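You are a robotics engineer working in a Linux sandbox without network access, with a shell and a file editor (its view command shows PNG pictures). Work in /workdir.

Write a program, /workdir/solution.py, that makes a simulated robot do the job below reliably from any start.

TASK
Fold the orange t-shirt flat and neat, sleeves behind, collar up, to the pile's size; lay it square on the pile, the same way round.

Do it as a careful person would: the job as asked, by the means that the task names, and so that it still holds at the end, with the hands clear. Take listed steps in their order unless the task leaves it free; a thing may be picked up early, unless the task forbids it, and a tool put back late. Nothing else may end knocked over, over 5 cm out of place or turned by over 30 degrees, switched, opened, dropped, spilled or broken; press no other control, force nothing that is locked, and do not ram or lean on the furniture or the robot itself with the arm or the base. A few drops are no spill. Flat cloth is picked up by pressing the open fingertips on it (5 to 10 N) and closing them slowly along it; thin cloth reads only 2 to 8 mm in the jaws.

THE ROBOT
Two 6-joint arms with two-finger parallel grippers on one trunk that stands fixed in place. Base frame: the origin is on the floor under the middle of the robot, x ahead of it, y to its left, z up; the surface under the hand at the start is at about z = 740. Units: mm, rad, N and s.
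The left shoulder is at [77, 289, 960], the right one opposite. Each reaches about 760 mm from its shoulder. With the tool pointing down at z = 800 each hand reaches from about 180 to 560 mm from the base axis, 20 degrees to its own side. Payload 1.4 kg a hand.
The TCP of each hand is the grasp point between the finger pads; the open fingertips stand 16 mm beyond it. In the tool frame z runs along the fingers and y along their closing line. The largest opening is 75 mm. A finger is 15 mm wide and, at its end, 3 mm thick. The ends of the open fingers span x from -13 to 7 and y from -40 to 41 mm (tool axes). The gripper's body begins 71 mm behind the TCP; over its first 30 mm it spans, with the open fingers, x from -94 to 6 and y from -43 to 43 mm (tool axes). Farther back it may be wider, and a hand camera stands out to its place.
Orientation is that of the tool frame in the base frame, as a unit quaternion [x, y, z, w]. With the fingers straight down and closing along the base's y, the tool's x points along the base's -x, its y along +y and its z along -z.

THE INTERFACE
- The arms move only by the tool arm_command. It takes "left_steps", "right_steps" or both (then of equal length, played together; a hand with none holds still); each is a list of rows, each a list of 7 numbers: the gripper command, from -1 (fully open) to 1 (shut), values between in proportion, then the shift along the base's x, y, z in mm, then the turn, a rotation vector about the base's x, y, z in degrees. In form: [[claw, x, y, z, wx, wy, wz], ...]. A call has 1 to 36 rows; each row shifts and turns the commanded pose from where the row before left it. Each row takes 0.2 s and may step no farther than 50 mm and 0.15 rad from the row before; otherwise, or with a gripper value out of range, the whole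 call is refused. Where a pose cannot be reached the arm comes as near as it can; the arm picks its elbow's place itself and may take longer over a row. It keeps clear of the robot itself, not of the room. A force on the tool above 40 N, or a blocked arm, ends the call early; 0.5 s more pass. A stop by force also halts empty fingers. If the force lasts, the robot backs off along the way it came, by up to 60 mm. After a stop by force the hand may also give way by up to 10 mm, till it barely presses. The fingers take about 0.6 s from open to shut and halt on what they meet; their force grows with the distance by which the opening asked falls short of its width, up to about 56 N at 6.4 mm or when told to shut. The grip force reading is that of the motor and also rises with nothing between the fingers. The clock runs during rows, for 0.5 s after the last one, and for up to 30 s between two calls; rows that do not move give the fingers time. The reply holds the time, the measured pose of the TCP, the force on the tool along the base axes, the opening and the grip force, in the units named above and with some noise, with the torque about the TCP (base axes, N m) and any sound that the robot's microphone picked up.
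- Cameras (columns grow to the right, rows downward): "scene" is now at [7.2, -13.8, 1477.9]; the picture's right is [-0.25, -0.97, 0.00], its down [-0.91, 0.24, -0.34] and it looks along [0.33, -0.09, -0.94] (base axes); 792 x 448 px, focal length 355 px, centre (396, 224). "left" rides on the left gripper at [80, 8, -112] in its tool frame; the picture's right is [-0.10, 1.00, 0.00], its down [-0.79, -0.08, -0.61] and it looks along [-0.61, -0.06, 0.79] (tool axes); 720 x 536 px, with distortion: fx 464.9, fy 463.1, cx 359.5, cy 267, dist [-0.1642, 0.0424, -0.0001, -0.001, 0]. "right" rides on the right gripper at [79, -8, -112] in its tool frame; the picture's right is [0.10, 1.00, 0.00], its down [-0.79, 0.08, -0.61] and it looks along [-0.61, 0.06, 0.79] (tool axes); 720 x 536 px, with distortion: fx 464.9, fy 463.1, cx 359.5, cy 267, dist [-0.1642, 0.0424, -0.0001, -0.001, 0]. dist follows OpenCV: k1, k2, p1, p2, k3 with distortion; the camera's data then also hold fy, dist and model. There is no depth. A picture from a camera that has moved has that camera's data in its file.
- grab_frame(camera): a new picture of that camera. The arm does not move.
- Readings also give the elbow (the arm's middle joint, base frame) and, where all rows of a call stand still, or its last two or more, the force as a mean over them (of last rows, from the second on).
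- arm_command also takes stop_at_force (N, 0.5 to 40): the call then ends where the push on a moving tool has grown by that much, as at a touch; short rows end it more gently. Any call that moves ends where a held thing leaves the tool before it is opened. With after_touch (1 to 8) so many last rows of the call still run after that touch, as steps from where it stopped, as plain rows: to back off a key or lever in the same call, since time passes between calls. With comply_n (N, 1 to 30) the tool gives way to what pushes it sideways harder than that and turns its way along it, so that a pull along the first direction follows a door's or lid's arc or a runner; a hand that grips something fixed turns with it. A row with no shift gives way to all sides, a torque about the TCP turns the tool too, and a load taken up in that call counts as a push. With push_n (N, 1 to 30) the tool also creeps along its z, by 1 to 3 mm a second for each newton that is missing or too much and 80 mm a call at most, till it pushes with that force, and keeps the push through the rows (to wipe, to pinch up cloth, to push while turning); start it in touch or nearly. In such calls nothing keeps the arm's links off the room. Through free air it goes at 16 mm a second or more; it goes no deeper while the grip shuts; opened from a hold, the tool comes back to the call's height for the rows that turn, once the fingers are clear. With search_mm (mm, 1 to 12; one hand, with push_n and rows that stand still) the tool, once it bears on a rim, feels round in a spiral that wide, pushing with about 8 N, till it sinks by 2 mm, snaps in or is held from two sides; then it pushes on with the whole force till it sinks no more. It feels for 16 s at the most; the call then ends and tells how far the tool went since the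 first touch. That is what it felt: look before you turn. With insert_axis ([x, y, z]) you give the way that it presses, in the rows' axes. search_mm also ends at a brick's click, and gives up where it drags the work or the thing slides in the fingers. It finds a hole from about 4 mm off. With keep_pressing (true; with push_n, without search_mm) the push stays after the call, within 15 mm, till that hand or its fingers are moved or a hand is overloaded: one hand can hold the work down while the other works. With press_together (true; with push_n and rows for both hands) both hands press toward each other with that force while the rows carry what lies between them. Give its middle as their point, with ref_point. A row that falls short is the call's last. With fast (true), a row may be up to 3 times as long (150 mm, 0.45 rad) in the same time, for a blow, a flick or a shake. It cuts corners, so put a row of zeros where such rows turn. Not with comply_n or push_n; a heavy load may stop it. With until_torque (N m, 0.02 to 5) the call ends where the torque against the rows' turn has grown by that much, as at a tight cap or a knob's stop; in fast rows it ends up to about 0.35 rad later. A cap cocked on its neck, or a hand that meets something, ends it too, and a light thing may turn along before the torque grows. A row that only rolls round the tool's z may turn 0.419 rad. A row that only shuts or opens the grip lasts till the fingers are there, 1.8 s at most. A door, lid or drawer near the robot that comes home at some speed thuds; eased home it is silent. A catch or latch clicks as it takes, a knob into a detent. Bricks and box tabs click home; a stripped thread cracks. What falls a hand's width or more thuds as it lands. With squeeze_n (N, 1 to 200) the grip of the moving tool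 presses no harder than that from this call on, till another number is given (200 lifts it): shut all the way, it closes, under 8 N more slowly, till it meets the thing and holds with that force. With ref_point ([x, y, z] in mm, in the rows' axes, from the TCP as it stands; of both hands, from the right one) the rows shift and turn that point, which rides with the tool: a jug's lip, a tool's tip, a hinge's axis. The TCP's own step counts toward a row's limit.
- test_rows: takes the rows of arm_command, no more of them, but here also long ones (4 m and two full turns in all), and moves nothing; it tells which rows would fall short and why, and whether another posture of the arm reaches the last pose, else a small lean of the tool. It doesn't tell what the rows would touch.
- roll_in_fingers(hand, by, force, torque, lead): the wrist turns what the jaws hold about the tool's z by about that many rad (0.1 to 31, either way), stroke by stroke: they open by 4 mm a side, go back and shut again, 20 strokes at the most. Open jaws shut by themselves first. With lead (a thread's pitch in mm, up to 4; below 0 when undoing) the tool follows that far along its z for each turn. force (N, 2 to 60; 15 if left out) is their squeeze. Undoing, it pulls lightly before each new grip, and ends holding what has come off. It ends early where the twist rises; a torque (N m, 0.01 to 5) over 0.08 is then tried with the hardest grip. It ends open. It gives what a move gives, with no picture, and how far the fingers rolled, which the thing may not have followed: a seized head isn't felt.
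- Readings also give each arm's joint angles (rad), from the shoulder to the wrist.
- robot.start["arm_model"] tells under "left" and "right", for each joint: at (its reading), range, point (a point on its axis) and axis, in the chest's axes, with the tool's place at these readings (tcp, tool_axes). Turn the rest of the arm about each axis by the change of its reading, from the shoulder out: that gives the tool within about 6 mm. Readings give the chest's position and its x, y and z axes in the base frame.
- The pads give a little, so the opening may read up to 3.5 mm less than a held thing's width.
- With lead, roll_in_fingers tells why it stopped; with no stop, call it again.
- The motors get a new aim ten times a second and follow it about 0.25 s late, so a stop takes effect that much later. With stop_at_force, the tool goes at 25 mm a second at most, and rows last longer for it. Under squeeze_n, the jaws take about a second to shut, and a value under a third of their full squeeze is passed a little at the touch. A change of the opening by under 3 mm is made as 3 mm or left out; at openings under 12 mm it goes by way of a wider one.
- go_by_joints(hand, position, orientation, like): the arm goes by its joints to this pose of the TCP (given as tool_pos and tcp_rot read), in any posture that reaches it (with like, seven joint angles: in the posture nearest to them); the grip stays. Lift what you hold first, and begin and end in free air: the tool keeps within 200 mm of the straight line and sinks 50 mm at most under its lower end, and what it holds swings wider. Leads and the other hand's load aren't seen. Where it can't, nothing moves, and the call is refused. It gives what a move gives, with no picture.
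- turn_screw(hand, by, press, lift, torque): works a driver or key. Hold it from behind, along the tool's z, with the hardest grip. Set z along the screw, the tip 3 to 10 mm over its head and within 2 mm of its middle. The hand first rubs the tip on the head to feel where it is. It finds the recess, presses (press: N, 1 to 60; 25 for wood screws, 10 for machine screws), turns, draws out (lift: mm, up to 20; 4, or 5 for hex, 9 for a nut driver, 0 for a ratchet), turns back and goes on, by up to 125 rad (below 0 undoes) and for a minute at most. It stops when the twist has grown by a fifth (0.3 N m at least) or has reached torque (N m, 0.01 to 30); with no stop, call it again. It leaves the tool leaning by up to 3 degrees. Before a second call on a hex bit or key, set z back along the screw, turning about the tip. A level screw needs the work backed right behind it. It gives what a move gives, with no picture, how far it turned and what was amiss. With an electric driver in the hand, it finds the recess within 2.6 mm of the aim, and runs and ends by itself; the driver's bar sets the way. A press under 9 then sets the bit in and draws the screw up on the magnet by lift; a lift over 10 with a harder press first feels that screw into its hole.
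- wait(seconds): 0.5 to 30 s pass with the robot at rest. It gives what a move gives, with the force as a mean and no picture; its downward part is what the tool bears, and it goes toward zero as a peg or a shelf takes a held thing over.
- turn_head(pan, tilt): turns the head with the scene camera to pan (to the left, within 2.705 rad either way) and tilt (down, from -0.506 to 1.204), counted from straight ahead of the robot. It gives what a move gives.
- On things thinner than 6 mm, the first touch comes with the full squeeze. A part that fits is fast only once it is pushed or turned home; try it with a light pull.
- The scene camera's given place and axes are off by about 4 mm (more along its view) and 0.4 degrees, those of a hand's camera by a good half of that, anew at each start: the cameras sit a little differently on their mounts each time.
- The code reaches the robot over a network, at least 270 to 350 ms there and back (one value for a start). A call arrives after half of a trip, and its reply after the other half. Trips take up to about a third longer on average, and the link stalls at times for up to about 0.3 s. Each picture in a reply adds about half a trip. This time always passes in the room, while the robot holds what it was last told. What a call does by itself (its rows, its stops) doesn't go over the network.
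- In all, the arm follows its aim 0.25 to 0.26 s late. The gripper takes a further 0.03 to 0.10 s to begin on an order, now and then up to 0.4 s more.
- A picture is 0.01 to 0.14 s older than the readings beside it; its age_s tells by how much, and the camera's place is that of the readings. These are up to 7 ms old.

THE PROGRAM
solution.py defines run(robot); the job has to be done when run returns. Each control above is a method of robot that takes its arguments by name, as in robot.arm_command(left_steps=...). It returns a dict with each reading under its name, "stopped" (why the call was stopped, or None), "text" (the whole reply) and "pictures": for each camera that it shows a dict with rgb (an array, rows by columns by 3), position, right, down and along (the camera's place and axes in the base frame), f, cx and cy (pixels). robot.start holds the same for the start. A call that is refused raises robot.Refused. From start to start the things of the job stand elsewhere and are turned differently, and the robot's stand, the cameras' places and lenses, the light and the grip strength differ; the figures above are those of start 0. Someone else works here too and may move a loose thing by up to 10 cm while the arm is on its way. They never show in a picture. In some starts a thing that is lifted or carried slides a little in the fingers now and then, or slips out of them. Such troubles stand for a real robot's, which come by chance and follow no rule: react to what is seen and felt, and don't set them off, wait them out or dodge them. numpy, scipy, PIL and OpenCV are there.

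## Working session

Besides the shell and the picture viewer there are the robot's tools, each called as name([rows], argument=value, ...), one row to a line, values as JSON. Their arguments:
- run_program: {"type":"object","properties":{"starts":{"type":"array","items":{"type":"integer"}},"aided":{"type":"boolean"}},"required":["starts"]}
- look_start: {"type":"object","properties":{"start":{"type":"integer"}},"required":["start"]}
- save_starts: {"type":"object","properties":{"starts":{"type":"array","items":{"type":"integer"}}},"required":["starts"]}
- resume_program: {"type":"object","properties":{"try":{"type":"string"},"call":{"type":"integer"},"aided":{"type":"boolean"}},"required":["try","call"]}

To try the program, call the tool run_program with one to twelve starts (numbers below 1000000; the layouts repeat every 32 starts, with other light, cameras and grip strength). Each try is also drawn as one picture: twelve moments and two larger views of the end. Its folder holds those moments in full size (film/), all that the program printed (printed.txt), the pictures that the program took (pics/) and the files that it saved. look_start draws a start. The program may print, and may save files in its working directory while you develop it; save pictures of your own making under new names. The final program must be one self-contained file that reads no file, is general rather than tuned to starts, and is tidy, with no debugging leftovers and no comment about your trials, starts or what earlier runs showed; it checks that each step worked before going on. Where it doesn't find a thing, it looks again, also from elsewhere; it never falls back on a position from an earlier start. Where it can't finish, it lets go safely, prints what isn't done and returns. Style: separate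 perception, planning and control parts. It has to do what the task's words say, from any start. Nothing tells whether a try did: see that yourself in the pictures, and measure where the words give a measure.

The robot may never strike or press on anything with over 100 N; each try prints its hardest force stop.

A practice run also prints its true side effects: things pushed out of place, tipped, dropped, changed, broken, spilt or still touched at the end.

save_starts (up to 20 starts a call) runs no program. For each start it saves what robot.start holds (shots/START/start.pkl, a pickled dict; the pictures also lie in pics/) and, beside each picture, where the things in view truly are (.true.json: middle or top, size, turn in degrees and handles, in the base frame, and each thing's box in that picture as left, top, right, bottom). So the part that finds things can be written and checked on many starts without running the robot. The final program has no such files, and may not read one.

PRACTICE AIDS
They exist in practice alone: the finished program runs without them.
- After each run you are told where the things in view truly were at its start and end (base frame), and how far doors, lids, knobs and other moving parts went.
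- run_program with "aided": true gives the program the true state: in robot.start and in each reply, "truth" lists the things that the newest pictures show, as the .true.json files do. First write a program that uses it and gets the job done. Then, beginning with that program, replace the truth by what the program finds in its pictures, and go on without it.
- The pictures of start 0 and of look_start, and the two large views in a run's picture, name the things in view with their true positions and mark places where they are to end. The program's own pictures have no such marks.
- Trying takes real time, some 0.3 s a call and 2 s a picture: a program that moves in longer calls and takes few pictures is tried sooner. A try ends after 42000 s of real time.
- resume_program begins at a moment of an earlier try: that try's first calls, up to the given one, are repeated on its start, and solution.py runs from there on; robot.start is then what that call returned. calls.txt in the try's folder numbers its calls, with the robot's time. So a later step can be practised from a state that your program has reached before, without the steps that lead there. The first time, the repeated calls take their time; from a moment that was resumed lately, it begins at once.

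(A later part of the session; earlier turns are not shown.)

View /tmp/a.png

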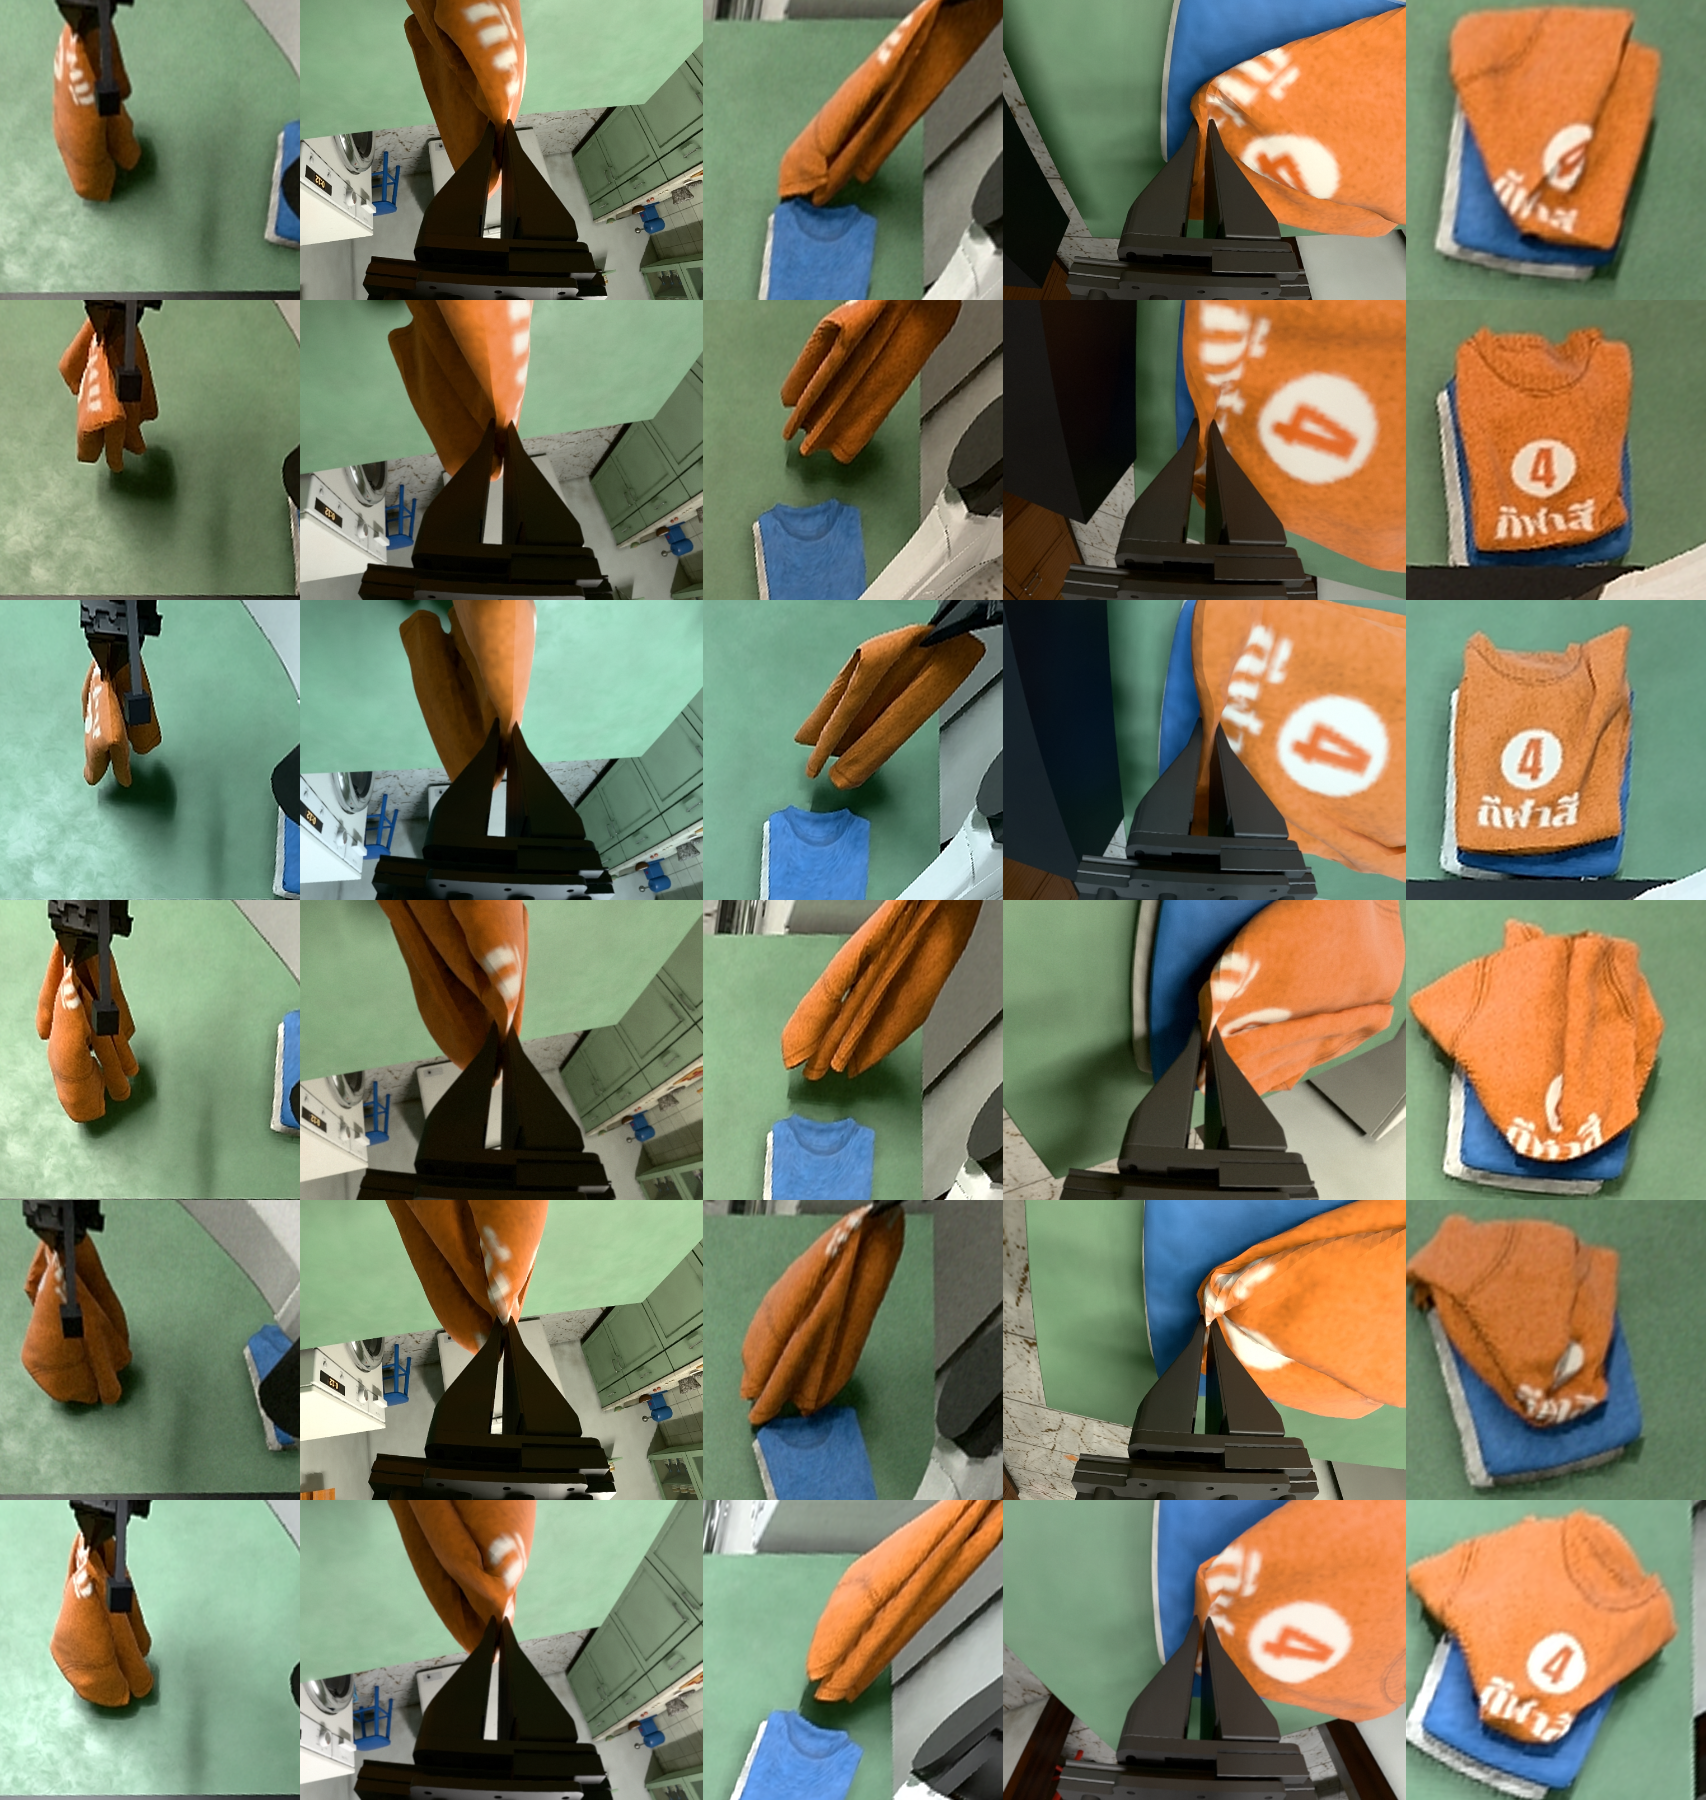

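```bash
cd /workdir; ls; ls dev runs; cat dev/core.py; cat dev/vis.py; cat dev/devlib.py
```

```text
dev
pics
runs
shots
solution.py
start0
dev:
core.py
devlib.py
devlib2.py
e1.py
e2.py
e3.py
e4.py
e5.py
e6.py
fake.py
kin.py
lib0.py
lib1.py
log.txt
sheet.py
vis.py

runs:
002_start1
004_start0
005_start13
005_start20
005_start25
005_start29
006_start11
006_start13
006_start20
006_start22
006_start24
006_start25
006_start26
006_start29
006_start4
006_start6
007_start13
008_start11
008_start13
008_start20
008_start22
008_start24
008_start25
008_start26
008_start29
008_start3
008_start4
008_start6
008_start8
import math
import time
import numpy as np
import cv2
from scipy.spatial.transform import Rotation

TABLE_Z = 740.0
HANDS = ("left", "right")
FULL_OPENING = 75.0
TIP = np.array([-3.0, 0.0, 16.0])
DOWN = np.diag([-1.0, 1.0, -1.0])
UP = np.array([0.0, 0.0, 1.0])


def turn(axis, degrees):
    axis = np.asarray(axis, float)
    return cv2.Rodrigues(axis * math.radians(degrees) / np.linalg.norm(axis))[0]


def rotvec(matrix):
    return Rotation.from_matrix(matrix).as_rotvec()


def pointing_down(yaw):
    return turn(UP, yaw) @ DOWN


class Arm:
    """Closed-form reach test of one arm, with its dimensions taken from the arm model."""

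    def __init__(self, model, chest):
        point = np.array(model["point"]) + chest
        axis = np.array(model["axis"])
        tool = np.array(model["tool_axes"]).T
        self.base = point[0, :2]
        self.shoulder = np.array([np.linalg.norm(point[1, :2] - self.base), point[1, 2]])
        self.upper = np.linalg.norm(point[3] - point[1])
        self.fore = np.linalg.norm(point[4] - point[3])
        wrist = point[6] + axis[6] * np.dot(point[5] - point[6], axis[6])
        self.link = np.linalg.norm(wrist - point[4])
        self.wrist = tool.T @ (wrist - np.array(model["tcp"]) - chest)
        bend = math.acos(np.dot(point[3] - point[1], point[4] - point[3]) / self.upper / self.fore)
        self.elbow_offset = model["at"][3] - bend
        self.pitch_limit = model["range"][4][1] - 0.08
        self.roll_limit = model["range"][6][1] - 0.04

    def heading(self, point):
        return math.degrees(math.atan2(point[1] - self.base[1], point[0] - self.base[0]))

    def joints(self, tip, tool):
        """Shoulder, elbow, wrist pitch and roll for a fingertip pose; None beyond the arm's length."""
        wrist = tip + tool @ (self.wrist - TIP)
        dx, dy = wrist[:2] - self.base
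        radius = math.hypot(dx, dy)
        out, side = np.array([dx, dy, 0.0]) / radius, np.array([-dy, dx, 0.0]) / radius
        pitch = math.atan2(tool[:, 2] @ out, tool[2, 2]) % (2 * math.pi)
        r = radius - self.link * math.sin(pitch) - self.shoulder[0]
        z = wrist[2] - self.link * math.cos(pitch) - self.shoulder[1]
        cos_bend = (r * r + z * z - self.upper ** 2 - self.fore ** 2) / (2 * self.upper * self.fore)
        if not -0.96 < cos_bend < 0.88:
            return None
        bend = math.acos(cos_bend)
        shoulder = math.atan2(r, z) - math.atan2(self.fore * math.sin(bend), self.upper + self.fore * cos_bend)
        elbow = bend + self.elbow_offset
        return shoulder, elbow, pitch - shoulder - elbow, math.atan2(tool[:, 0] @ side, tool[:, 1] @ side)

    def reaches(self, tip, tool):
        q = self.joints(tip, tool)
        return q is not None and abs(q[2]) < self.pitch_limit

    def leaned(self, tip, tool, axis=None):
        """The tool orientation nearest to the given one, leaning outward, that reaches the tip."""
        side = np.array([tip[1] - self.base[1], self.base[0] - tip[0], 0.0])
        axis = side if axis is None else axis * np.sign(axis @ side)
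        for lean in range(0, 70):
            candidate = turn(axis, lean) @ tool if lean else tool
            if self.reaches(tip, candidate):
                return candidate
        return None
VIEW_X, VIEW_Y, VIEW_STEP = (140.0, 860.0), (-680.0, 560.0), 2.0


def top_view(picture, height):
    """The picture resampled on the level plane at that height: rows along x, columns along y."""
    x, y = np.meshgrid(np.arange(*VIEW_X, VIEW_STEP), np.arange(*VIEW_Y, VIEW_STEP), indexing="ij")
    ray = np.stack([x, y, np.full_like(x, height)], -1) - picture["position"]
    depth = ray @ picture["along"]
    column = picture["cx"] + picture["f"] * (ray @ picture["right"]) / depth
    row = picture["cy"] + picture["f"] * (ray @ picture["down"]) / depth
    return cv2.remap(np.asarray(picture["rgb"]), column.astype(np.float32), row.astype(np.float32), cv2.INTER_LINEAR)


def largest_blob(mask):
    mask = cv2.morphologyEx(mask.astype(np.uint8), cv2.MORPH_OPEN, np.ones((3, 3), np.uint8))
    contours = cv2.findContours(mask, cv2.RETR_EXTERNAL, cv2.CHAIN_APPROX_NONE)[0]
    if not contours:
        return None
    pixels = max(contours, key=cv2.contourArea)[:, 0, ::-1]
    return pixels * VIEW_STEP + [VIEW_X[0], VIEW_Y[0]]


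def orange_outline(picture, height):
    r, g, b = np.moveaxis(top_view(picture, height).astype(np.float32), -1, 0)
    return largest_blob((r > 1.15 * g) & (r > 1.4 * b) & (r > 50))
np.set_printoptions(precision=0, suppress=True, linewidth=200)
LOG=open('log.txt','w')
T0=time.time()
def log(*a): print(*a,file=LOG,flush=True)
def K(tip,tool,opening=None,step=45): return (np.array(tip,float),tool,opening,step)
class Bot:
    def __init__(s,robot):
        s.r=robot; s.last=robot.start
        s.arms={h:Arm(s.last['arm_model'][h],np.array(s.last['chest position'])) for h in HANDS}
        s.open={h:(s.last[h+'_width'] if s.last[h+'_width']>15 else 0.) for h in HANDS}
        s.cmd={h:s.pose(h) for h in HANDS}
    def pose(s,h):
        R=Rotation.from_quat(s.last[h+'_tcp_rot']).as_matrix()
        return np.array(s.last[h+'_tool_pos'],float)+R@TIP,R
    def report(s,tag):
        L=s.last; o=f"[{time.time()-T0:.0f}s t={L['time']:.1f}] {tag} {L['stopped'] or ''}"
        for h in HANDS:
            p,R=s.pose(h)
            o+=f" | {h[0]} {p} e{p-s.cmd[h][0]} r{np.degrees(rotvec(R@s.cmd[h][1].T))} F{np.array(L[h+'_ft_force'])} w{L[h+'_width']} g{L[h+'_finger_force']}"
        log(o)
        extra=[l for l in L['text'].split('\n') if not l.startswith(('left_','right_','time','chest','head','left joints','right joints','truth'))]
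        if extra: log('   TEXT',extra)
    def move(s,tag,keys,**kw):
        """keys: {hand:[K,...]}; opening changes linearly over a segment."""
        hs=list(keys); cur={h:(*s.cmd[h],s.open[h]) for h in hs}; poses=[]
        for i in range(len(keys[hs[0]])):
            n=1; goal={}
            for h in hs:
                p,R,w,step=keys[h][i]; R=cur[h][1] if R is None else R; w=cur[h][2] if w is None else w
                R2=s.arms[h].leaned(p,R)
                if R2 is None: log('!!! out of reach',h,p); R2=R
                goal[h]=(p,R2,w); rv=rotvec(R2@cur[h][1].T)
                n=max(n,math.ceil(np.linalg.norm(p-cur[h][0])/step-1e-6),math.ceil(np.linalg.norm(rv)/.135))
            for j in range(1,n+1):
                row={}
                for h in hs:
                    p0,R0,w0=cur[h]; p1,R1,w1=goal[h]; f=j/n
                    p=p0+f*(p1-p0); R=cv2.Rodrigues(f*rotvec(R1@R0.T))[0]@R0
                    R2=s.arms[h].leaned(p,R)
                    row[h]=(p,R if R2 is None else R2,w0+f*(w1-w0))
                poses.append(row)
            cur=goal
        rows=[]; prev={h:s.cmd[h] for h in hs}
        for row in poses:
            d={h:((row[h][0]-row[h][1]@TIP)-(prev[h][0]-prev[h][1]@TIP),rotvec(row[h][1]@prev[h][1].T)) for h in hs}
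            n=max(max(math.ceil(np.linalg.norm(a)/49.5),math.ceil(np.linalg.norm(b)/.148),1) for a,b in d.values())
            rows+=[{h:[1-2*row[h][2]/FULL_OPENING,*(d[h][0]/n),*np.degrees(d[h][1]/n)] for h in hs}]*n
            prev={h:row[h][:2] for h in hs}
        for h in hs: s.cmd[h]=prev[h]; s.open[h]=cur[h][2]
        for i in range(0,len(rows),36):
            s.last=s.r.arm_command(**{h+'_steps':[[float(np.clip(r[h][0],-1,1))]+[float(x) for x in r[h][1:]] for r in rows[i:i+36]] for h in hs},**kw)
        s.report(f'{tag}({len(rows)})')
        for h in hs:
            if np.linalg.norm(s.pose(h)[0]-s.cmd[h][0])>40: log('!!! rebase',h); s.cmd[h]=s.pose(h)
        return s.last
    def snap(s,cam='scene',tag=''):
        r=s.r.grab_frame(camera=cam); s.truth=r.get('truth') or getattr(s,'truth',None)
        t=truth(s.truth) if s.truth else None
        log('snap',cam,tag,t and {k:t[k] for k in t if k in('own_corners','neck','top_z','centre')})
        return r['pictures'][cam]
def truth(things,name='orange'):
    return next((t for t in things if name in t['name']),None)
class Frame:
    def __init__(s,o,ang):
        s.o=np.array(o,float)[:2]; s.ang=ang; a=math.radians(ang); s.u=np.array([math.cos(a),math.sin(a)]); s.v=np.array([-s.u[1],s.u[0]])
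    def __call__(s,u,v,h=0): return np.r_[s.o+u*s.u+v*s.v,TABLE_Z+h]
    def local(s,p): d=np.array(p)[...,:2]-s.o; return np.stack([d@s.u,d@s.v],-1)
TEMPL=np.array([[0,166.5],[0,-166.5],[346,-252],[346,252],[434,0]])
def frame_of(t,use=(0,1,2,3,4)):
    P=np.array(t['own_corners']+[t['neck']])[list(use),:2]; Q=TEMPL[list(use)]
    a,b=Q-Q.mean(0),P-P.mean(0); ang=math.degrees(math.atan2((a[:,0]*b[:,1]-a[:,1]*b[:,0]).sum(),(a*b).sum()))
    F=Frame(P.mean(0),ang); F=Frame(F(*-Q.mean(0)),ang)
    log('frame',F.o,round(ang,1),'local',F.local(np.array(t['own_corners']+[t['neck']])).round().tolist()); return F
def between(F,G,t,uc=230):
    H=Frame((1-t)*F(uc,0)+t*G(uc,0),(1-t)*F.ang+t*G.ang); return Frame(H(-uc,0),H.ang)
def level(arm,tip,yaw):
    R=pointing_down(yaw); best=None
    a=math.radians(yaw-arm.heading(tip))
    R2=arm.leaned(tip+[0,0,15],R,R[:,1]) if abs(math.cos(a))>.5 else None
    return R2 if R2 is not None else arm.leaned(tip+[0,0,15],R)
def pinch(b,tips,Rs,w=45,depth=16,hover=90):
    b.move('hover',{h:[K(tips[h]+[0,0,hover],Rs[h],w,50),K(tips[h]+[0,0,22],Rs[h])] for h in tips})
    ws=list(np.arange(w-8,8,-8))+[0,0,0]
    b.move('close',{h:[K(tips[h]-[0,0,depth],Rs[h],w,10),K(tips[h]-[0,0,depth+.3],Rs[h])]+[K(tips[h]-[0,0,depth+.6+.3*i],Rs[h],x) for i,x in enumerate(ws)] for h in tips})
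def release(b,hs,w=30,shift=None,up=110):
    sh=np.zeros(3) if shift is None else shift
    b.move('release',{h:[K(b.cmd[h][0]+[0,0,.3],None,w),K(b.cmd[h][0]+[0,0,.6],None,w),K(b.cmd[h][0]+sh+[0,0,30],None,w,15),K(b.cmd[h][0]+sh+[0,0,up],None,w)] for h in hs})
def park(b,yl=-60,yr=60):
    b.move('park',{'left':[K((330,470,890),pointing_down(yl),None,50)],'right':[K((330,-400,900),pointing_down(yr),None,50)]})
def rotate(b,F,G,P):
    uv={'left':P['L'],'right':P['R']}
    tips={h:F(*uv[h]) for h in HANDS}; yaw={'left':b.arms['left'].heading(tips['left'])-10,'right':b.arms['right'].heading(tips['right'])-45}
    Rs={h:level(b.arms[h],tips[h],yaw[h]) for h in HANDS}
    if P['mode']=='pinch': pinch(b,tips,Rs,P['w0'])
    else: b.move('press',{h:[K(tips[h]+[0,0,90],Rs[h],P['w0']),K(tips[h]+[0,0,22],Rs[h]),K(tips[h]+[0,0,P['lift']],Rs[h],None,10)] for h in tips})
    way={h:[] for h in HANDS}
    for t in np.linspace(0,1,7):
        H=between(F,G,t)
        for h in HANDS:
            way[h].append(K(H(*uv[h],P['lift'] if t<1 else min(P['lift'],6)),pointing_down(yaw[h]+(H.ang-F.ang)*(.85 if h=='left' else 1)),None,30))
    b.move('turn',way)
    b.snap(tag='turned')
    release(b,HANDS,P['w0'])
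def side_fold(b,F,s,P):
    us={'left':P['uf'],'right':P['un']}; v0=P.get('v0',94.5)
    yaw={'left':F.ang-180,'right':F.ang}
    H,inw,out=P['H'],P['inw'],P['out'] if s>0 else P.get('out2',5)
    prof=[(-10,35),(-inw*.5,H*.7),(-inw,H),(-inw+35,H-18),(out-25,35),(out,12)]
    Rs={h:level(b.arms[h],F(us[h],s*v0),yaw[h]) for h in us}
    pinch(b,{h:F(us[h],s*v0) for h in us},Rs,P['w'])
    lean=turn(np.r_[F.u,0],-s*P['lean']) if s>0 else np.eye(3)
    b.move('lift',{h:[K(F(us[h],s*(v0+d),z),Rs[h],None,35) for d,z in prof[:3]] for h in us})
    b.snap(tag='lifted'); b.snap('right')
    b.move('drape',{h:[K(F(us[h],s*(v0+d),z),lean@Rs[h],None,P.get('sp',28)) for d,z in prof[3:]] for h in us})
    b.snap(tag='draped')
    release(b,HANDS,30)
    park(b); b.snap(tag='folded')
```

```bash
cd /workdir; cat dev/devlib2.py; cat dev/e6.py; cat dev/fake.py; cat dev/sheet.py
```

```text
def depth_for(arm,tip,force=8.):
    r=np.linalg.norm(tip[:2]-arm.base); return float(np.clip(force*r*r/125000+3,8,20))*1.0+2
def flat(v): return np.r_[v[:2],0.]
def pinch2(b,tips,Rs,w,shift,hover=80,force=8,tag='pinch',soft=0):
    """shift: direction in which the hand moves while closing, so that that finger stays put"""
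    keys={}
    ws=list(np.arange(w-7,9,-7))+[0,0,0]
    for h in tips:
        low=tips[h]-[0,0,depth_for(b.arms[h],tips[h],force)-soft]
        keys[h]=[K(tips[h]+[0,0,hover],Rs[h],w,50),K(tips[h]+[0,0,20],Rs[h],w,35),K(low,Rs[h],w,10),K(low-[0,0,1.2],Rs[h])]
        keys[h]+=[K(low+shift*(w-max(x,4))/2+[0,0,1.2*(-1)**i],Rs[h],x) for i,x in enumerate(ws)]
    b.move(tag,keys)
def release2(b,hs,w=30,up=100,shift=np.zeros(3)):
    b.move('release',{h:[K(b.cmd[h][0]+[0,0,1.2],None,w),K(b.cmd[h][0]+[0,0,2.4],None,w),K(b.cmd[h][0]+[0,0,3.6],None,w),K(b.cmd[h][0]+[0,0,35]+shift*.3,None,w,16),K(b.cmd[h][0]+[0,0,up]+shift,None,w)] for h in hs})
def park2(b):
    b.move('park',{'left':[K((300,480,880),pointing_down(-70),None,50)],'right':[K((330,-370,890),pointing_down(70),None,50)]})
def rotate2(b,F,G,P):
    uv={'left':np.array(P['L'],float),'right':np.array(P['R'],float)}
    tips={h:F(*uv[h]) for h in HANDS}; yaw={'left':b.arms['left'].heading(tips['left'])-30,'right':b.arms['right'].heading(tips['right'])-45}
    Rs={h:b.arms[h].leaned(tips[h]+[0,0,10],pointing_down(yaw[h])) for h in HANDS}
    way={h:[K(tips[h]+[0,0,80],Rs[h],P['w0']),K(tips[h]+[0,0,20],Rs[h],None,30),K(tips[h]-[0,0,depth_for(b.arms[h],tips[h],P['f0'])],Rs[h],None,10)] for h in tips}
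    d=uv['left']-uv['right']; d=d/np.linalg.norm(d)*P['spread']
    for t in np.linspace(0,1,7)[1:]:
        H=between(F,G,t)
        for h in HANDS:
            p=H(*(uv[h]+d*t*(1 if h=='left' else -1)))
            way[h].append(K(p-[0,0,depth_for(b.arms[h],p,P['f0'])],pointing_down(yaw[h]+(H.ang-F.ang)*P['roll']),None,32))
    b.move('turn',way)
    b.move('up',{h:[K(b.cmd[h][0]+[0,0,35],None,None,18),K(b.cmd[h][0]+[0,0,110],None)] for h in HANDS})
def side_fold2(b,F,s,P):
    us={'left':P['uf'],'right':P['un']}; v0=P['v0']; w=P['w']; vi=v0-w/2+2
    yaw={'left':F.ang-180,'right':F.ang}
    d,H=P['top']; drag=P['drag'][0 if s>0 else 1]
    up=[(-4,22)]+([(-d*.45,H*.8)] if P['arch'] else [(-d*.5,H*.55)])+[(-d,H)]
    down=[(-d*.5,H*.5+4),(drag-25,20),(drag,P['zend'])]
    Rs={h:level(b.arms[h],F(us[h],s*v0),yaw[h]) for h in us}
    pinch2(b,{h:F(us[h],s*v0) for h in us},Rs,w,-s*flat(F.v),force=P['f'])
    lean=turn(flat(F.u),-s*P['lean']) if s>0 else np.eye(3)
    b.move('lift',{h:[K(F(us[h],s*(vi+x),z),Rs[h],None,40) for x,z in up] for h in us})
    b.snap(tag='lifted')
    b.move('drape',{h:[K(F(us[h],s*(vi+x),z),lean@Rs[h],None,P['sp']) for x,z in down] for h in us})
    release2(b,HANDS,30)
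    park2(b); return b.snap(tag='folded')
def rect_of(outline,ang):
    (cx,cy),(a,c),t=cv2.minAreaRect(outline.astype('f4')); t=(t-ang+45)%90-45+ang
    F=Frame((cx,cy),t); L=F.local(outline); return F,L
def strip_frame(pic):
    F,L=rect_of(orange_outline(pic,748),90)
    mid=L[np.abs(L[:,0])<150]; a=np.polyfit(*mid[mid[:,1]>0].T,1); c=np.polyfit(*mid[mid[:,1]<0].T,1)
    hem=np.median(L[(L[:,0]<0)&(np.abs(L[:,1])<60),0])
    log('strip width %.0f taper %.1f len %.0f'%(a[1]-c[1],math.degrees(a[0]-c[0]),L[:,0].max()-hem))
    return Frame(F(hem,(a[1]+c[1])/2+hem*(a[0]+c[0])/2),F.ang+math.degrees(a[0]+c[0])/2)
def carry(b,S,P):
    h='right'; arm=b.arms[h]; w=P['wc']
    tip=S(P['um'],0); R=level(arm,tip,S.ang-90)
    pinch2(b,{h:tip},{h:R},w,np.zeros(3),force=P['fc'],soft=3)
    b.move('hang',{h:[K(tip+[0,0,40],R,None,25),K(S(P['um']+20,0,290),R,None,35)]})
    b.snap(tag='hanging'); b.snap('right')
    t=truth(b.truth,'blue') or b.pile; Q=Frame(t['centre'],t['yaw']+90); top=42
    R=pointing_down(Q.ang-90); end=-114.5+w/2+P['eoff']
    path=[K(Q(x,0,top+z),R,None,sp) for x,z,sp in P['path']]
    R_end=turn(flat(Q.v),np.clip(215-Q(end,0)[0],0,22)-(P['leanc'] if Q(end,0)[0]>260 else 0))@R
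    b.move('over',{h:path[:1]}); b.snap(tag='over')
    b.move('lay',{h:path[1:]+[K(Q(end+25,0,top+28),R_end,None,25),K(Q(end,0,top+P['zc']),R_end,None,15)]})
    b.snap(tag='laid'); b.snap('right')
    release2(b,[h],P['wr'],shift=np.array([25.,0,0]))
    b.move('away',{h:[K((330,-640,930),pointing_down(-70),None,50)]}); b.snap(tag='end')
PA=[(165,250,35),(150,190,25),(20,100,28)]
PB=[(130,250,35),(125,195,25),(30,165,28),(-50,90,28)]
PC=[(210,250,35),(200,190,25),(50,100,28)]
D=dict(w0=0,f0=6,L=(320,150),R=(55,-105),spread=2,roll=1.,w=45,f=8,v0=92,top=(213,146),arch=False,drag=(25,8),zend=10,lean=0,un=60,uf=365,sp=30,
       wc=50,fc=8,um=218,path=PA,eoff=-5,zc=18,wr=50,leanc=0)
VAR={29:dict(),
     20:dict(w0=50,w=32,wc=70,wr=70,top=(215,152)),
     25:dict(arch=True,path=PB,wc=35,wr=35),
     13:dict(w0=30,top=(185,150),arch=True,path=PC),
     4:dict(top=(245,135),wc=70,wr=70,path=PB,leanc=25),
     6:dict(f0=4,lean=25,drag=(45,20),zc=6,wr=70),
     22:dict(w0=50,f0=4,un=40,uf=385,w=55,top=(205,140),wc=60,zc=6,wr=70),
     24:dict(roll=.7,un=90,uf=345,path=PC,leanc=25),
     26:dict(w=32,top=(190,145),drag=(25,20),wc=75,fc=12,wr=75),
     11:dict(L=(300,150),w=38,f=6,sp=45,path=PB,zc=6,wr=70),
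     8:dict(L=(300,150),w0=50,v0=85,wc=40,wr=40,path=PC),
     3:dict(L=(300,150),spread=6,w=38,arch=True,top=(230,150),wc=60,wr=60)}
HEM={29:(205,40),20:(210,86),25:(205,58),13:(207,-10),4:(193,27),6:(231,7),22:(220,104),24:(240,82),26:(233,75),11:(349,71),8:(266,-46),3:(306,91)}
def run(robot):
    b=Bot(robot)
    F=frame_of(truth(robot.start['truth'])); P={**D,**VAR[min(HEM,key=lambda k:np.linalg.norm(F.o-HEM[k]))]}; log(P)
    pile=b.pile=truth(robot.start['truth'],'blue')
    robot.turn_head(pan=-.1,tilt=1.1)
    G=Frame((430,max(-190,pile['centre'][1]+175)),94)
    rotate2(b,F,G,P); park2(b); b.snap(tag='rotated')
    side_fold2(b,frame_of(truth(b.truth)),1,P)
    pic=side_fold2(b,frame_of(truth(b.truth),(1,2,4)),-1,P)
    carry(b,strip_frame(pic),P)
# kinematic stand-in for the robot: checks row limits and reach
import sys,pickle,json,numpy as np
from scipy.spatial.transform import Rotation as Rot
sys.path.insert(0,'/workdir/dev')
import kin
class Fake:
    class Refused(Exception): pass
    def __init__(s,n):
        s.start=pickle.load(open(f'/workdir/shots/{n}/start.pkl','rb')); s.start['truth']=json.load(open(f'/workdir/shots/{n}/pics/000_scene.true.json'))['things']
        s.st=dict(s.start); s.arms=kin.load(n); s.q={h:s.arms[h].q0 for h in s.arms}; s.t=0
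    def arm_command(s,left_steps=None,right_steps=None,**kw):
        s.st=dict(s.st)
        for h,rr in(('left',left_steps),('right',right_steps)):
            if rr is None: continue
            assert 1<=len(rr)<=36; n=len(rr)
            p=np.array(s.st[h+'_tool_pos']);R=Rot.from_quat(s.st[h+'_tcp_rot'])
            for r in rr:
                assert -1<=r[0]<=1 and np.linalg.norm(r[1:4])<=50.0001 and np.radians(np.linalg.norm(r[4:]))<=.15,r
                p=p+r[1:4];R=Rot.from_rotvec(np.radians(r[4:]))*R
                s.q[h],e=s.arms[h].ik(p,R.as_matrix(),s.q[h])
                if e>2: print('!!! unreachable',h,p.round(),round(e))
            s.st[h+'_tool_pos']=list(p);s.st[h+'_tcp_rot']=list(R.as_quat()); s.st[h+'_width']=max(5,(1-rr[-1][0])*37.5)
        s.st['time']+=.2*n+.8
        return s.st
    def grab_frame(s,camera):
        s.st['time']+=.45; s.st=dict(s.st); tr=[dict(t) for t in s.start['truth']]
        T=np.array([[0,166.5],[0,-166.5],[346,-252],[346,252],[434,0]]); P=[[420-v,-170+u,742] for u,v in T]
        tr[0]['own_corners']=P[:4]; tr[0]['neck']=P[4]; s.st['truth']=tr
        import cv2; d='/workdir/runs/006_start26/pics/034_scene'; c={k:np.array(v) for k,v in json.load(open(d+'.json')).items()}; c['rgb']=cv2.imread(d+'.png')[...,::-1].copy()
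        s.st['pictures']={'scene':c,'right':c,'left':c}; return s.st
    def turn_head(s,**k): return s.st
    def wait(s,**k): return s.st
if __name__=='__main__':
    sys.path.insert(0,'/workdir'); import solution
    for n in sys.argv[1:]: print('== start',n); solution.run(Fake(int(n)))
# contact sheet of rectified scene pictures: sheet.py RUN cols(indices of scene pics) [starts]
import sys,glob,json,numpy as np,cv2
def rect(png,z=745,x=(150,720),y=(-300,400),s=1.):
    c=json.load(open(png[:-4]+'.json')); im=cv2.imread(png)
    X,Y=np.meshgrid(np.arange(x[1],x[0],-1/s),np.arange(y[1],y[0],-1/s),indexing='ij')
    d=np.stack([X,Y,np.full_like(X,z)],-1)-c['position']; w=d@np.array(c['along'])
    return cv2.remap(im,(c['cx']+c['f']*(d@np.array(c['right']))/w).astype('f4'),(c['cy']+c['f']*(d@np.array(c['down']))/w).astype('f4'),cv2.INTER_CUBIC)
def sheet(run,cols,starts=None,s=.55,out='/tmp/s.png',per=1,**kw):
    dirs=[f'/workdir/runs/{run}_start{k}' for k in starts] if starts else sorted(glob.glob(f'/workdir/runs/{run}_*'))
    rows=[]
    for d in dirs:
        P=sorted(glob.glob(d+'/pics/*_scene.png')); r=[]
        for c in cols:
            ok=-len(P)<=c<len(P); im=rect(P[c if ok else 0],s=s,**kw)*ok
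            im=im.astype('u1'); cv2.putText(im,d.split('start')[-1]+':'+str(c),(4,16),0,.55,(0,0,0),2); r.append(im)
        rows.append(np.hstack(r))
    while len(rows)%per: rows.append(rows[0]*0)
    cv2.imwrite(out,np.vstack([np.hstack(rows[i:i+per]) for i in range(0,len(rows),per)]))
if __name__=='__main__':
    sheet(sys.argv[1],eval(sys.argv[2]),eval(sys.argv[3]) if len(sys.argv)>3 else None)
```

```bash
cd /workdir; ls runs/008_start13 runs/008_start13/pics runs/008_start13/film; cat runs/008_start13/log.txt | cut -c1-260; cat shots/0/pics/000_scene.true.json
```

```text
runs/008_start13:
calls.txt
film
film.png
log.txt
pics
printed.txt
solution.py

runs/008_start13/film:
00_0s.png
01_14s.png
02_14s.png
03_23s.png
04_30s.png
05_36s.png
06_44s.png
07_47s.png
08_56s.png
09_66s.png
10_71s.png
11_72s.png

runs/008_start13/pics:
000_left.json
000_left.png
000_right.json
000_right.png
000_scene.json
000_scene.png
007_scene.json
007_scene.png
011_scene.json
011_scene.png
016_scene.json
016_scene.png
020_scene.json
020_scene.png
025_scene.json
025_scene.png
029_scene.json
029_scene.png
030_right.json
030_right.png
032_scene.json
032_scene.png
034_scene.json
034_scene.png
035_right.json
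035_right.png
039_scene.json
039_scene.png
frame [207. -11.] -1.4 local [[-0.0, 167.0], [-0.0, -166.0], [346.0, -252.0], [346.0, 252.0], [434.0, 0.0]]
{'w0': 30, 'f0': 6, 'L': (320, 150), 'R': (55, -105), 'spread': 2, 'roll': 1.0, 'w': 45, 'f': 8, 'v0': 92, 'top': (185, 150), 'arch': True, 'drag': (25, 8), 'zend': 10, 'lean': 0, 'un': 60, 'uf': 365, 'sp': 30, 'wc': 50, 'fc': 8, 'um': 218, 'path': [(210, 250,
[416s t=8.4] turn(31)  | l [280. 111. 742.] e[23. -9. 12.] r[-2. -4.  1.] F[ 4.  1. 10.] w29.9 g0.1 | r [ 532. -134.  741.] e[-0. -5. 18.] r[-0. -1. -1.] F[-14.  -6.   4.] w29.9 g0.1
[460s t=10.0] up(4)  | l [258. 122. 834.] e[ 1.  2. -6.] r[1. 0. 0.] F[ 1.  2. -2.] w29.9 g0.1 | r [ 532. -131.  827.] e[-0. -2. -6.] r[-1.  0. -0.] F[-1. -2. -2.] w29.9 g0.1
[469s t=14.0] park(15)  | l [299. 480. 880.] e[-1.  0. -0.] r[ 0. -0.  1.] F[ 0.  0. -0.] w29.9 g0.0 | r [ 333. -368.  892.] e[3. 2. 2.] r[-0. -0.  0.] F[5. 1. 0.] w29.9 g0.1
snap scene rotated {'centre': [424.0, 22.0, 742.0], 'top_z': 747.0, 'own_corners': [[261.0, -209.0, 742.0], [593.0, -200.0, 742.0], [676.0, 131.0, 742.0], [172.0, 137.0, 742.0]], 'neck': [424.0, 221.0, 742.0]}
frame [ 426. -209.] 90.2 local [[1.0, 165.0], [9.0, -167.0], [339.0, -251.0], [347.0, 253.0], [430.0, 0.0]]
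[563s t=19.8] pinch(22)  | l [349. 156. 739.] e[-4.  1. 11.] r[0. 0. 0.] F[-5.  2.  7.] w3.7 g22.9 | r [ 351. -147.  741.] e[-4.  2. 13.] r[-0.  0. -0.] F[-6. -1.  9.] w3.5 g22.4
[768s t=22.2] lift(8)  | l [538. 155. 898.] e[-0. -1.  8.] r[-1. -0.  0.] F[ 7. -3.  2.] w3.7 g22.1 | r [ 538. -144.  896.] e[-1.  5.  6.] r[0. 0. 0.] F[-14.  -4.  -3.] w3.5 g22.3
snap scene lifted {'centre': [540.0, 22.0, 808.0], 'top_z': 912.0, 'own_corners': [[525.0, -200.0, 839.0], [576.0, -212.0, 742.0], [671.0, 131.0, 742.0], [476.0, 120.0, 781.0]], 'neck': [528.0, 219.0, 815.0]}
[868s t=25.4] drape(9)  | l [332. 154. 747.] e[ 3. -2. -3.] r[-1.  0. -0.] F[ 6. -4. -2.] w3.7 g22.3 | r [ 335. -147.  751.] e[5. 3. 1.] r[0. 0. 0.] F[ 5.  3. -2.] w3.5 g22.1
[905s t=27.7] release(7)  | l [327. 157. 845.] e[-1.  2. -5.] r[ 0.  1. -0.] F[ 0.  1. -2.] w29.7 g0.0 | r [ 325. -153.  849.] e[-4. -4. -1.] r[-0.  1. -0.] F[-1. -1. -4.] w30.6 g0.1
[912s t=29.9] park(7)  | l [300. 481. 883.] e[-0.  1.  3.] r[ 0. -0.  0.] F[-4. -3. -2.] w29.7 g0.1 | r [ 326. -367.  890.] e[-4.  3.  0.] r[-0.  1.  0.] F[ 0.  1. -2.] w30.6 g0.0
snap scene folded {'centre': [439.0, 22.0, 745.0], 'top_z': 762.0, 'own_corners': [[377.0, -208.0, 742.0], [570.0, -209.0, 750.0], [658.0, 137.0, 743.0], [445.0, 112.0, 741.0]], 'neck': [413.0, 219.0, 742.0]}
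frame [ 406. -210.] 89.6 local [[2.0, 29.0], [2.0, -164.0], [349.0, -250.0], [322.0, -37.0], [429.0, -4.0]]
[1141s t=35.9] pinch(23)  | l [498. 153. 738.] e[19. -1. 18.] r[-0. -3. -0.] F[ 7. -2.  6.] w3.3 g22.4 | r [ 498. -148.  741.] e[20.  3. 21.] r[ 0. -4.  0.] F[6. 2. 6.] w3.3 g33.2
[1356s t=38.5] lift(9)  | l [301. 154. 888.] e[ 6. -2. -2.] r[-0. -0. -0.] F[ 6. -3.  1.] w3.3 g22.0 | r [ 298. -147.  890.] e[ 6.  2. -0.] r[ 0. -0.  0.] F[6. 2. 1.] w3.3 g33.4
snap scene lifted {'centre': [319.0, 22.0, 802.0], 'top_z': 902.0, 'own_corners': [[381.0, -207.0, 742.0], [314.0, -204.0, 843.0], [346.0, 120.0, 753.0], [455.0, 118.0, 741.0]], 'neck': [285.0, 220.0, 812.0]}
[1577s t=41.7] drape(9)  | l [486. 153. 755.] e[-1. -1.  5.] r[-0. -0.  1.] F[-10.   3.   0.] w3.3 g22.6 | r [ 483. -148.  756.] e[-3.  2.  6.] r[ 0. -1. -0.] F[-10.  -5.   1.] w3.3 g33.1
[1712s t=43.9] release(7)  | l [483. 155. 840.] e[ -5.   1. -10.] r[0. 1. 0.] F[-2.  1. -3.] w30.1 g0.0 | r [ 481. -149.  842.] e[-4.  2. -8.] r[-0.  1. -0.] F[-7. -3. -2.] w30.1 g0.0
[1721s t=46.4] park(8)  | l [300. 479. 880.] e[ 0. -1. -0.] r[0. 0. 0.] F[ 4.  1. -1.] w30.1 g0.0 | r [ 330. -371.  889.] e[ 0. -1. -1.] r[-1.  0.  0.] F[ 0.  1. -1.] w30.1 g0.2
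snap scene folded {'centre': [418.0, 22.0, 748.0], 'top_z': 767.0, 'own_corners': [[411.0, -204.0, 742.0], [463.0, -207.0, 742.0], [385.0, 121.0, 745.0], [493.0, 115.0, 741.0]], 'neck': [410.0, 220.0, 742.0]}
strip width 168 taper -0.9 len 438
[2006s t=52.8] pinch(25)  | l [300. 480. 880.] e[-0. -0. -0.] r[-0.  0.  0.] F[2. 1. 0.] w30.1 g0.0 | r [421.  22. 745.] e[ 4.  6. 23.] r[ 1. -1. -0.] F[-4. -2.  6.] w6.6 g13.3
[2320s t=56.0] hang(11)  | l [300. 480. 880.] e[-0. -0. -0.] r[-0.  0.  0.] F[2. 0. 0.] w30.1 g0.1 | r [ 422.   35. 1021.] e[ 4. -1. -9.] r[-2.  1. -0.] F[8. 6. 1.] w6.4 g11.7
snap scene hanging {'centre': [429.0, 35.0, 921.0], 'top_z': 1036.0, 'own_corners': [[433.0, 3.0, 809.0], [481.0, -2.0, 803.0], [396.0, 46.0, 893.0], [460.0, 8.0, 878.0]], 'neck': [457.0, 58.0, 829.0]}
snap right  {'centre': [429.0, 32.0, 921.0], 'top_z': 1036.0, 'own_corners': [[432.0, -3.0, 810.0], [479.0, -11.0, 804.0], [395.0, 44.0, 893.0], [459.0, 4.0, 879.0]], 'neck': [456.0, 53.0, 828.0]}
[2479s t=60.2] over(12)  | l [300. 480. 880.] e[-0. -0. -0.] r[-0.  0.  0.] F[2. 2. 0.] w30.1 g0.1 | r [ 502. -363. 1034.] e[0. 2. 2.] r[-0. -0.  1.] F[-1.  1. -1.] w6.2 g10.2
snap scene over {'centre': [502.0, -357.0, 936.0], 'top_z': 1048.0, 'own_corners': [[471.0, -357.0, 826.0], [469.0, -405.0, 811.0], [510.0, -315.0, 907.0], [481.0, -389.0, 891.0]], 'neck': [528.0, -366.0, 840.0]}
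[2638s t=65.3] lay(18)  | l [300. 480. 880.] e[-0. -0. -0.] r[-0.  0.  0.] F[ 2.  1. -1.] w30.1 g0.1 | r [ 206. -390.  803.] e[7. 1. 3.] r[ 1. -1. -0.] F[ 4. -0.  0.] w6.2 g10.0
snap scene laid {'centre': [297.0, -373.0, 798.0], 'top_z': 823.0, 'own_corners': [[396.0, -375.0, 798.0], [413.0, -414.0, 795.0], [328.0, -325.0, 795.0], [334.0, -397.0, 787.0]], 'neck': [400.0, -366.0, 807.0]}
snap right  {'centre': [297.0, -373.0, 798.0], 'top_z': 823.0, 'own_corners': [[396.0, -375.0, 798.0], [413.0, -414.0, 795.0], [328.0, -325.0, 795.0], [334.0, -397.0, 787.0]], 'neck': [400.0, -366.0, 807.0]}
[2754s t=68.8] release(8)  | l [299. 480. 880.] e[-1. -0. -0.] r[-0.  0.  0.] F[ 2.  1. -0.] w30.1 g0.2 | r [ 220. -388.  896.] e[-4.  3. -4.] r[ 0.  1. -0.] F[-0. -1. -4.] w49.9 g0.0
[2759s t=70.9] away(6)  | l [299. 480. 880.] e[-1. -0. -0.] r[-0.  0.  0.] F[ 2.  0. -1.] w30.1 g0.0 | r [ 330. -638.  936.] e[0. 2. 6.] r[-1. -0. -0.] F[-9. 11. -4.] w49.9 g0.0
snap scene end {'centre': [298.0, -373.0, 798.0], 'top_z': 823.0, 'own_corners': [[396.0, -375.0, 798.0], [414.0, -414.0, 794.0], [328.0, -324.0, 796.0], [335.0, -397.0, 787.0]], 'neck': [400.0, -365.0, 807.0]}
{"time_s": 0.0, "things": [{"name": "orange t-shirt", "centre": [464.0, -24.0, 742.0], "corners": [[257.0, -220.0, 742.0], [612.0, -259.0, 743.0], [544.0, 241.0, 743.0], [212.0, 110.0, 742.0]], "top_z": 748.0, "own_corners": [[212.0, 110.0, 742.0], [257.0, -220.0, 742.0], [612.0, -259.0, 743.0], [544.0, 241.0, 743.0]], "lies_open": 1.0, "neck": [665.0, 3.0, 742.0], "box": [264, 78, 458, 266]}, {"name": "folded blue t-shirt", "centre": [303.0, -463.0, 771.0], "size": [189.0, 229.0, 21.0], "yaw": -90.0, "tilt": 0, "foot_top_z": [761.0, 782.0], "box": [505, 126, 610, 214]}, {"name": "folded white t-shirt", "centre": [302.0, -461.0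, 750.0], "size": [189.0, 229.0, 21.0], "yaw": -92.0, "tilt": 0, "foot_top_z": [738.0, 762.0], "box": [502, 143, 547, 219]}]}
```

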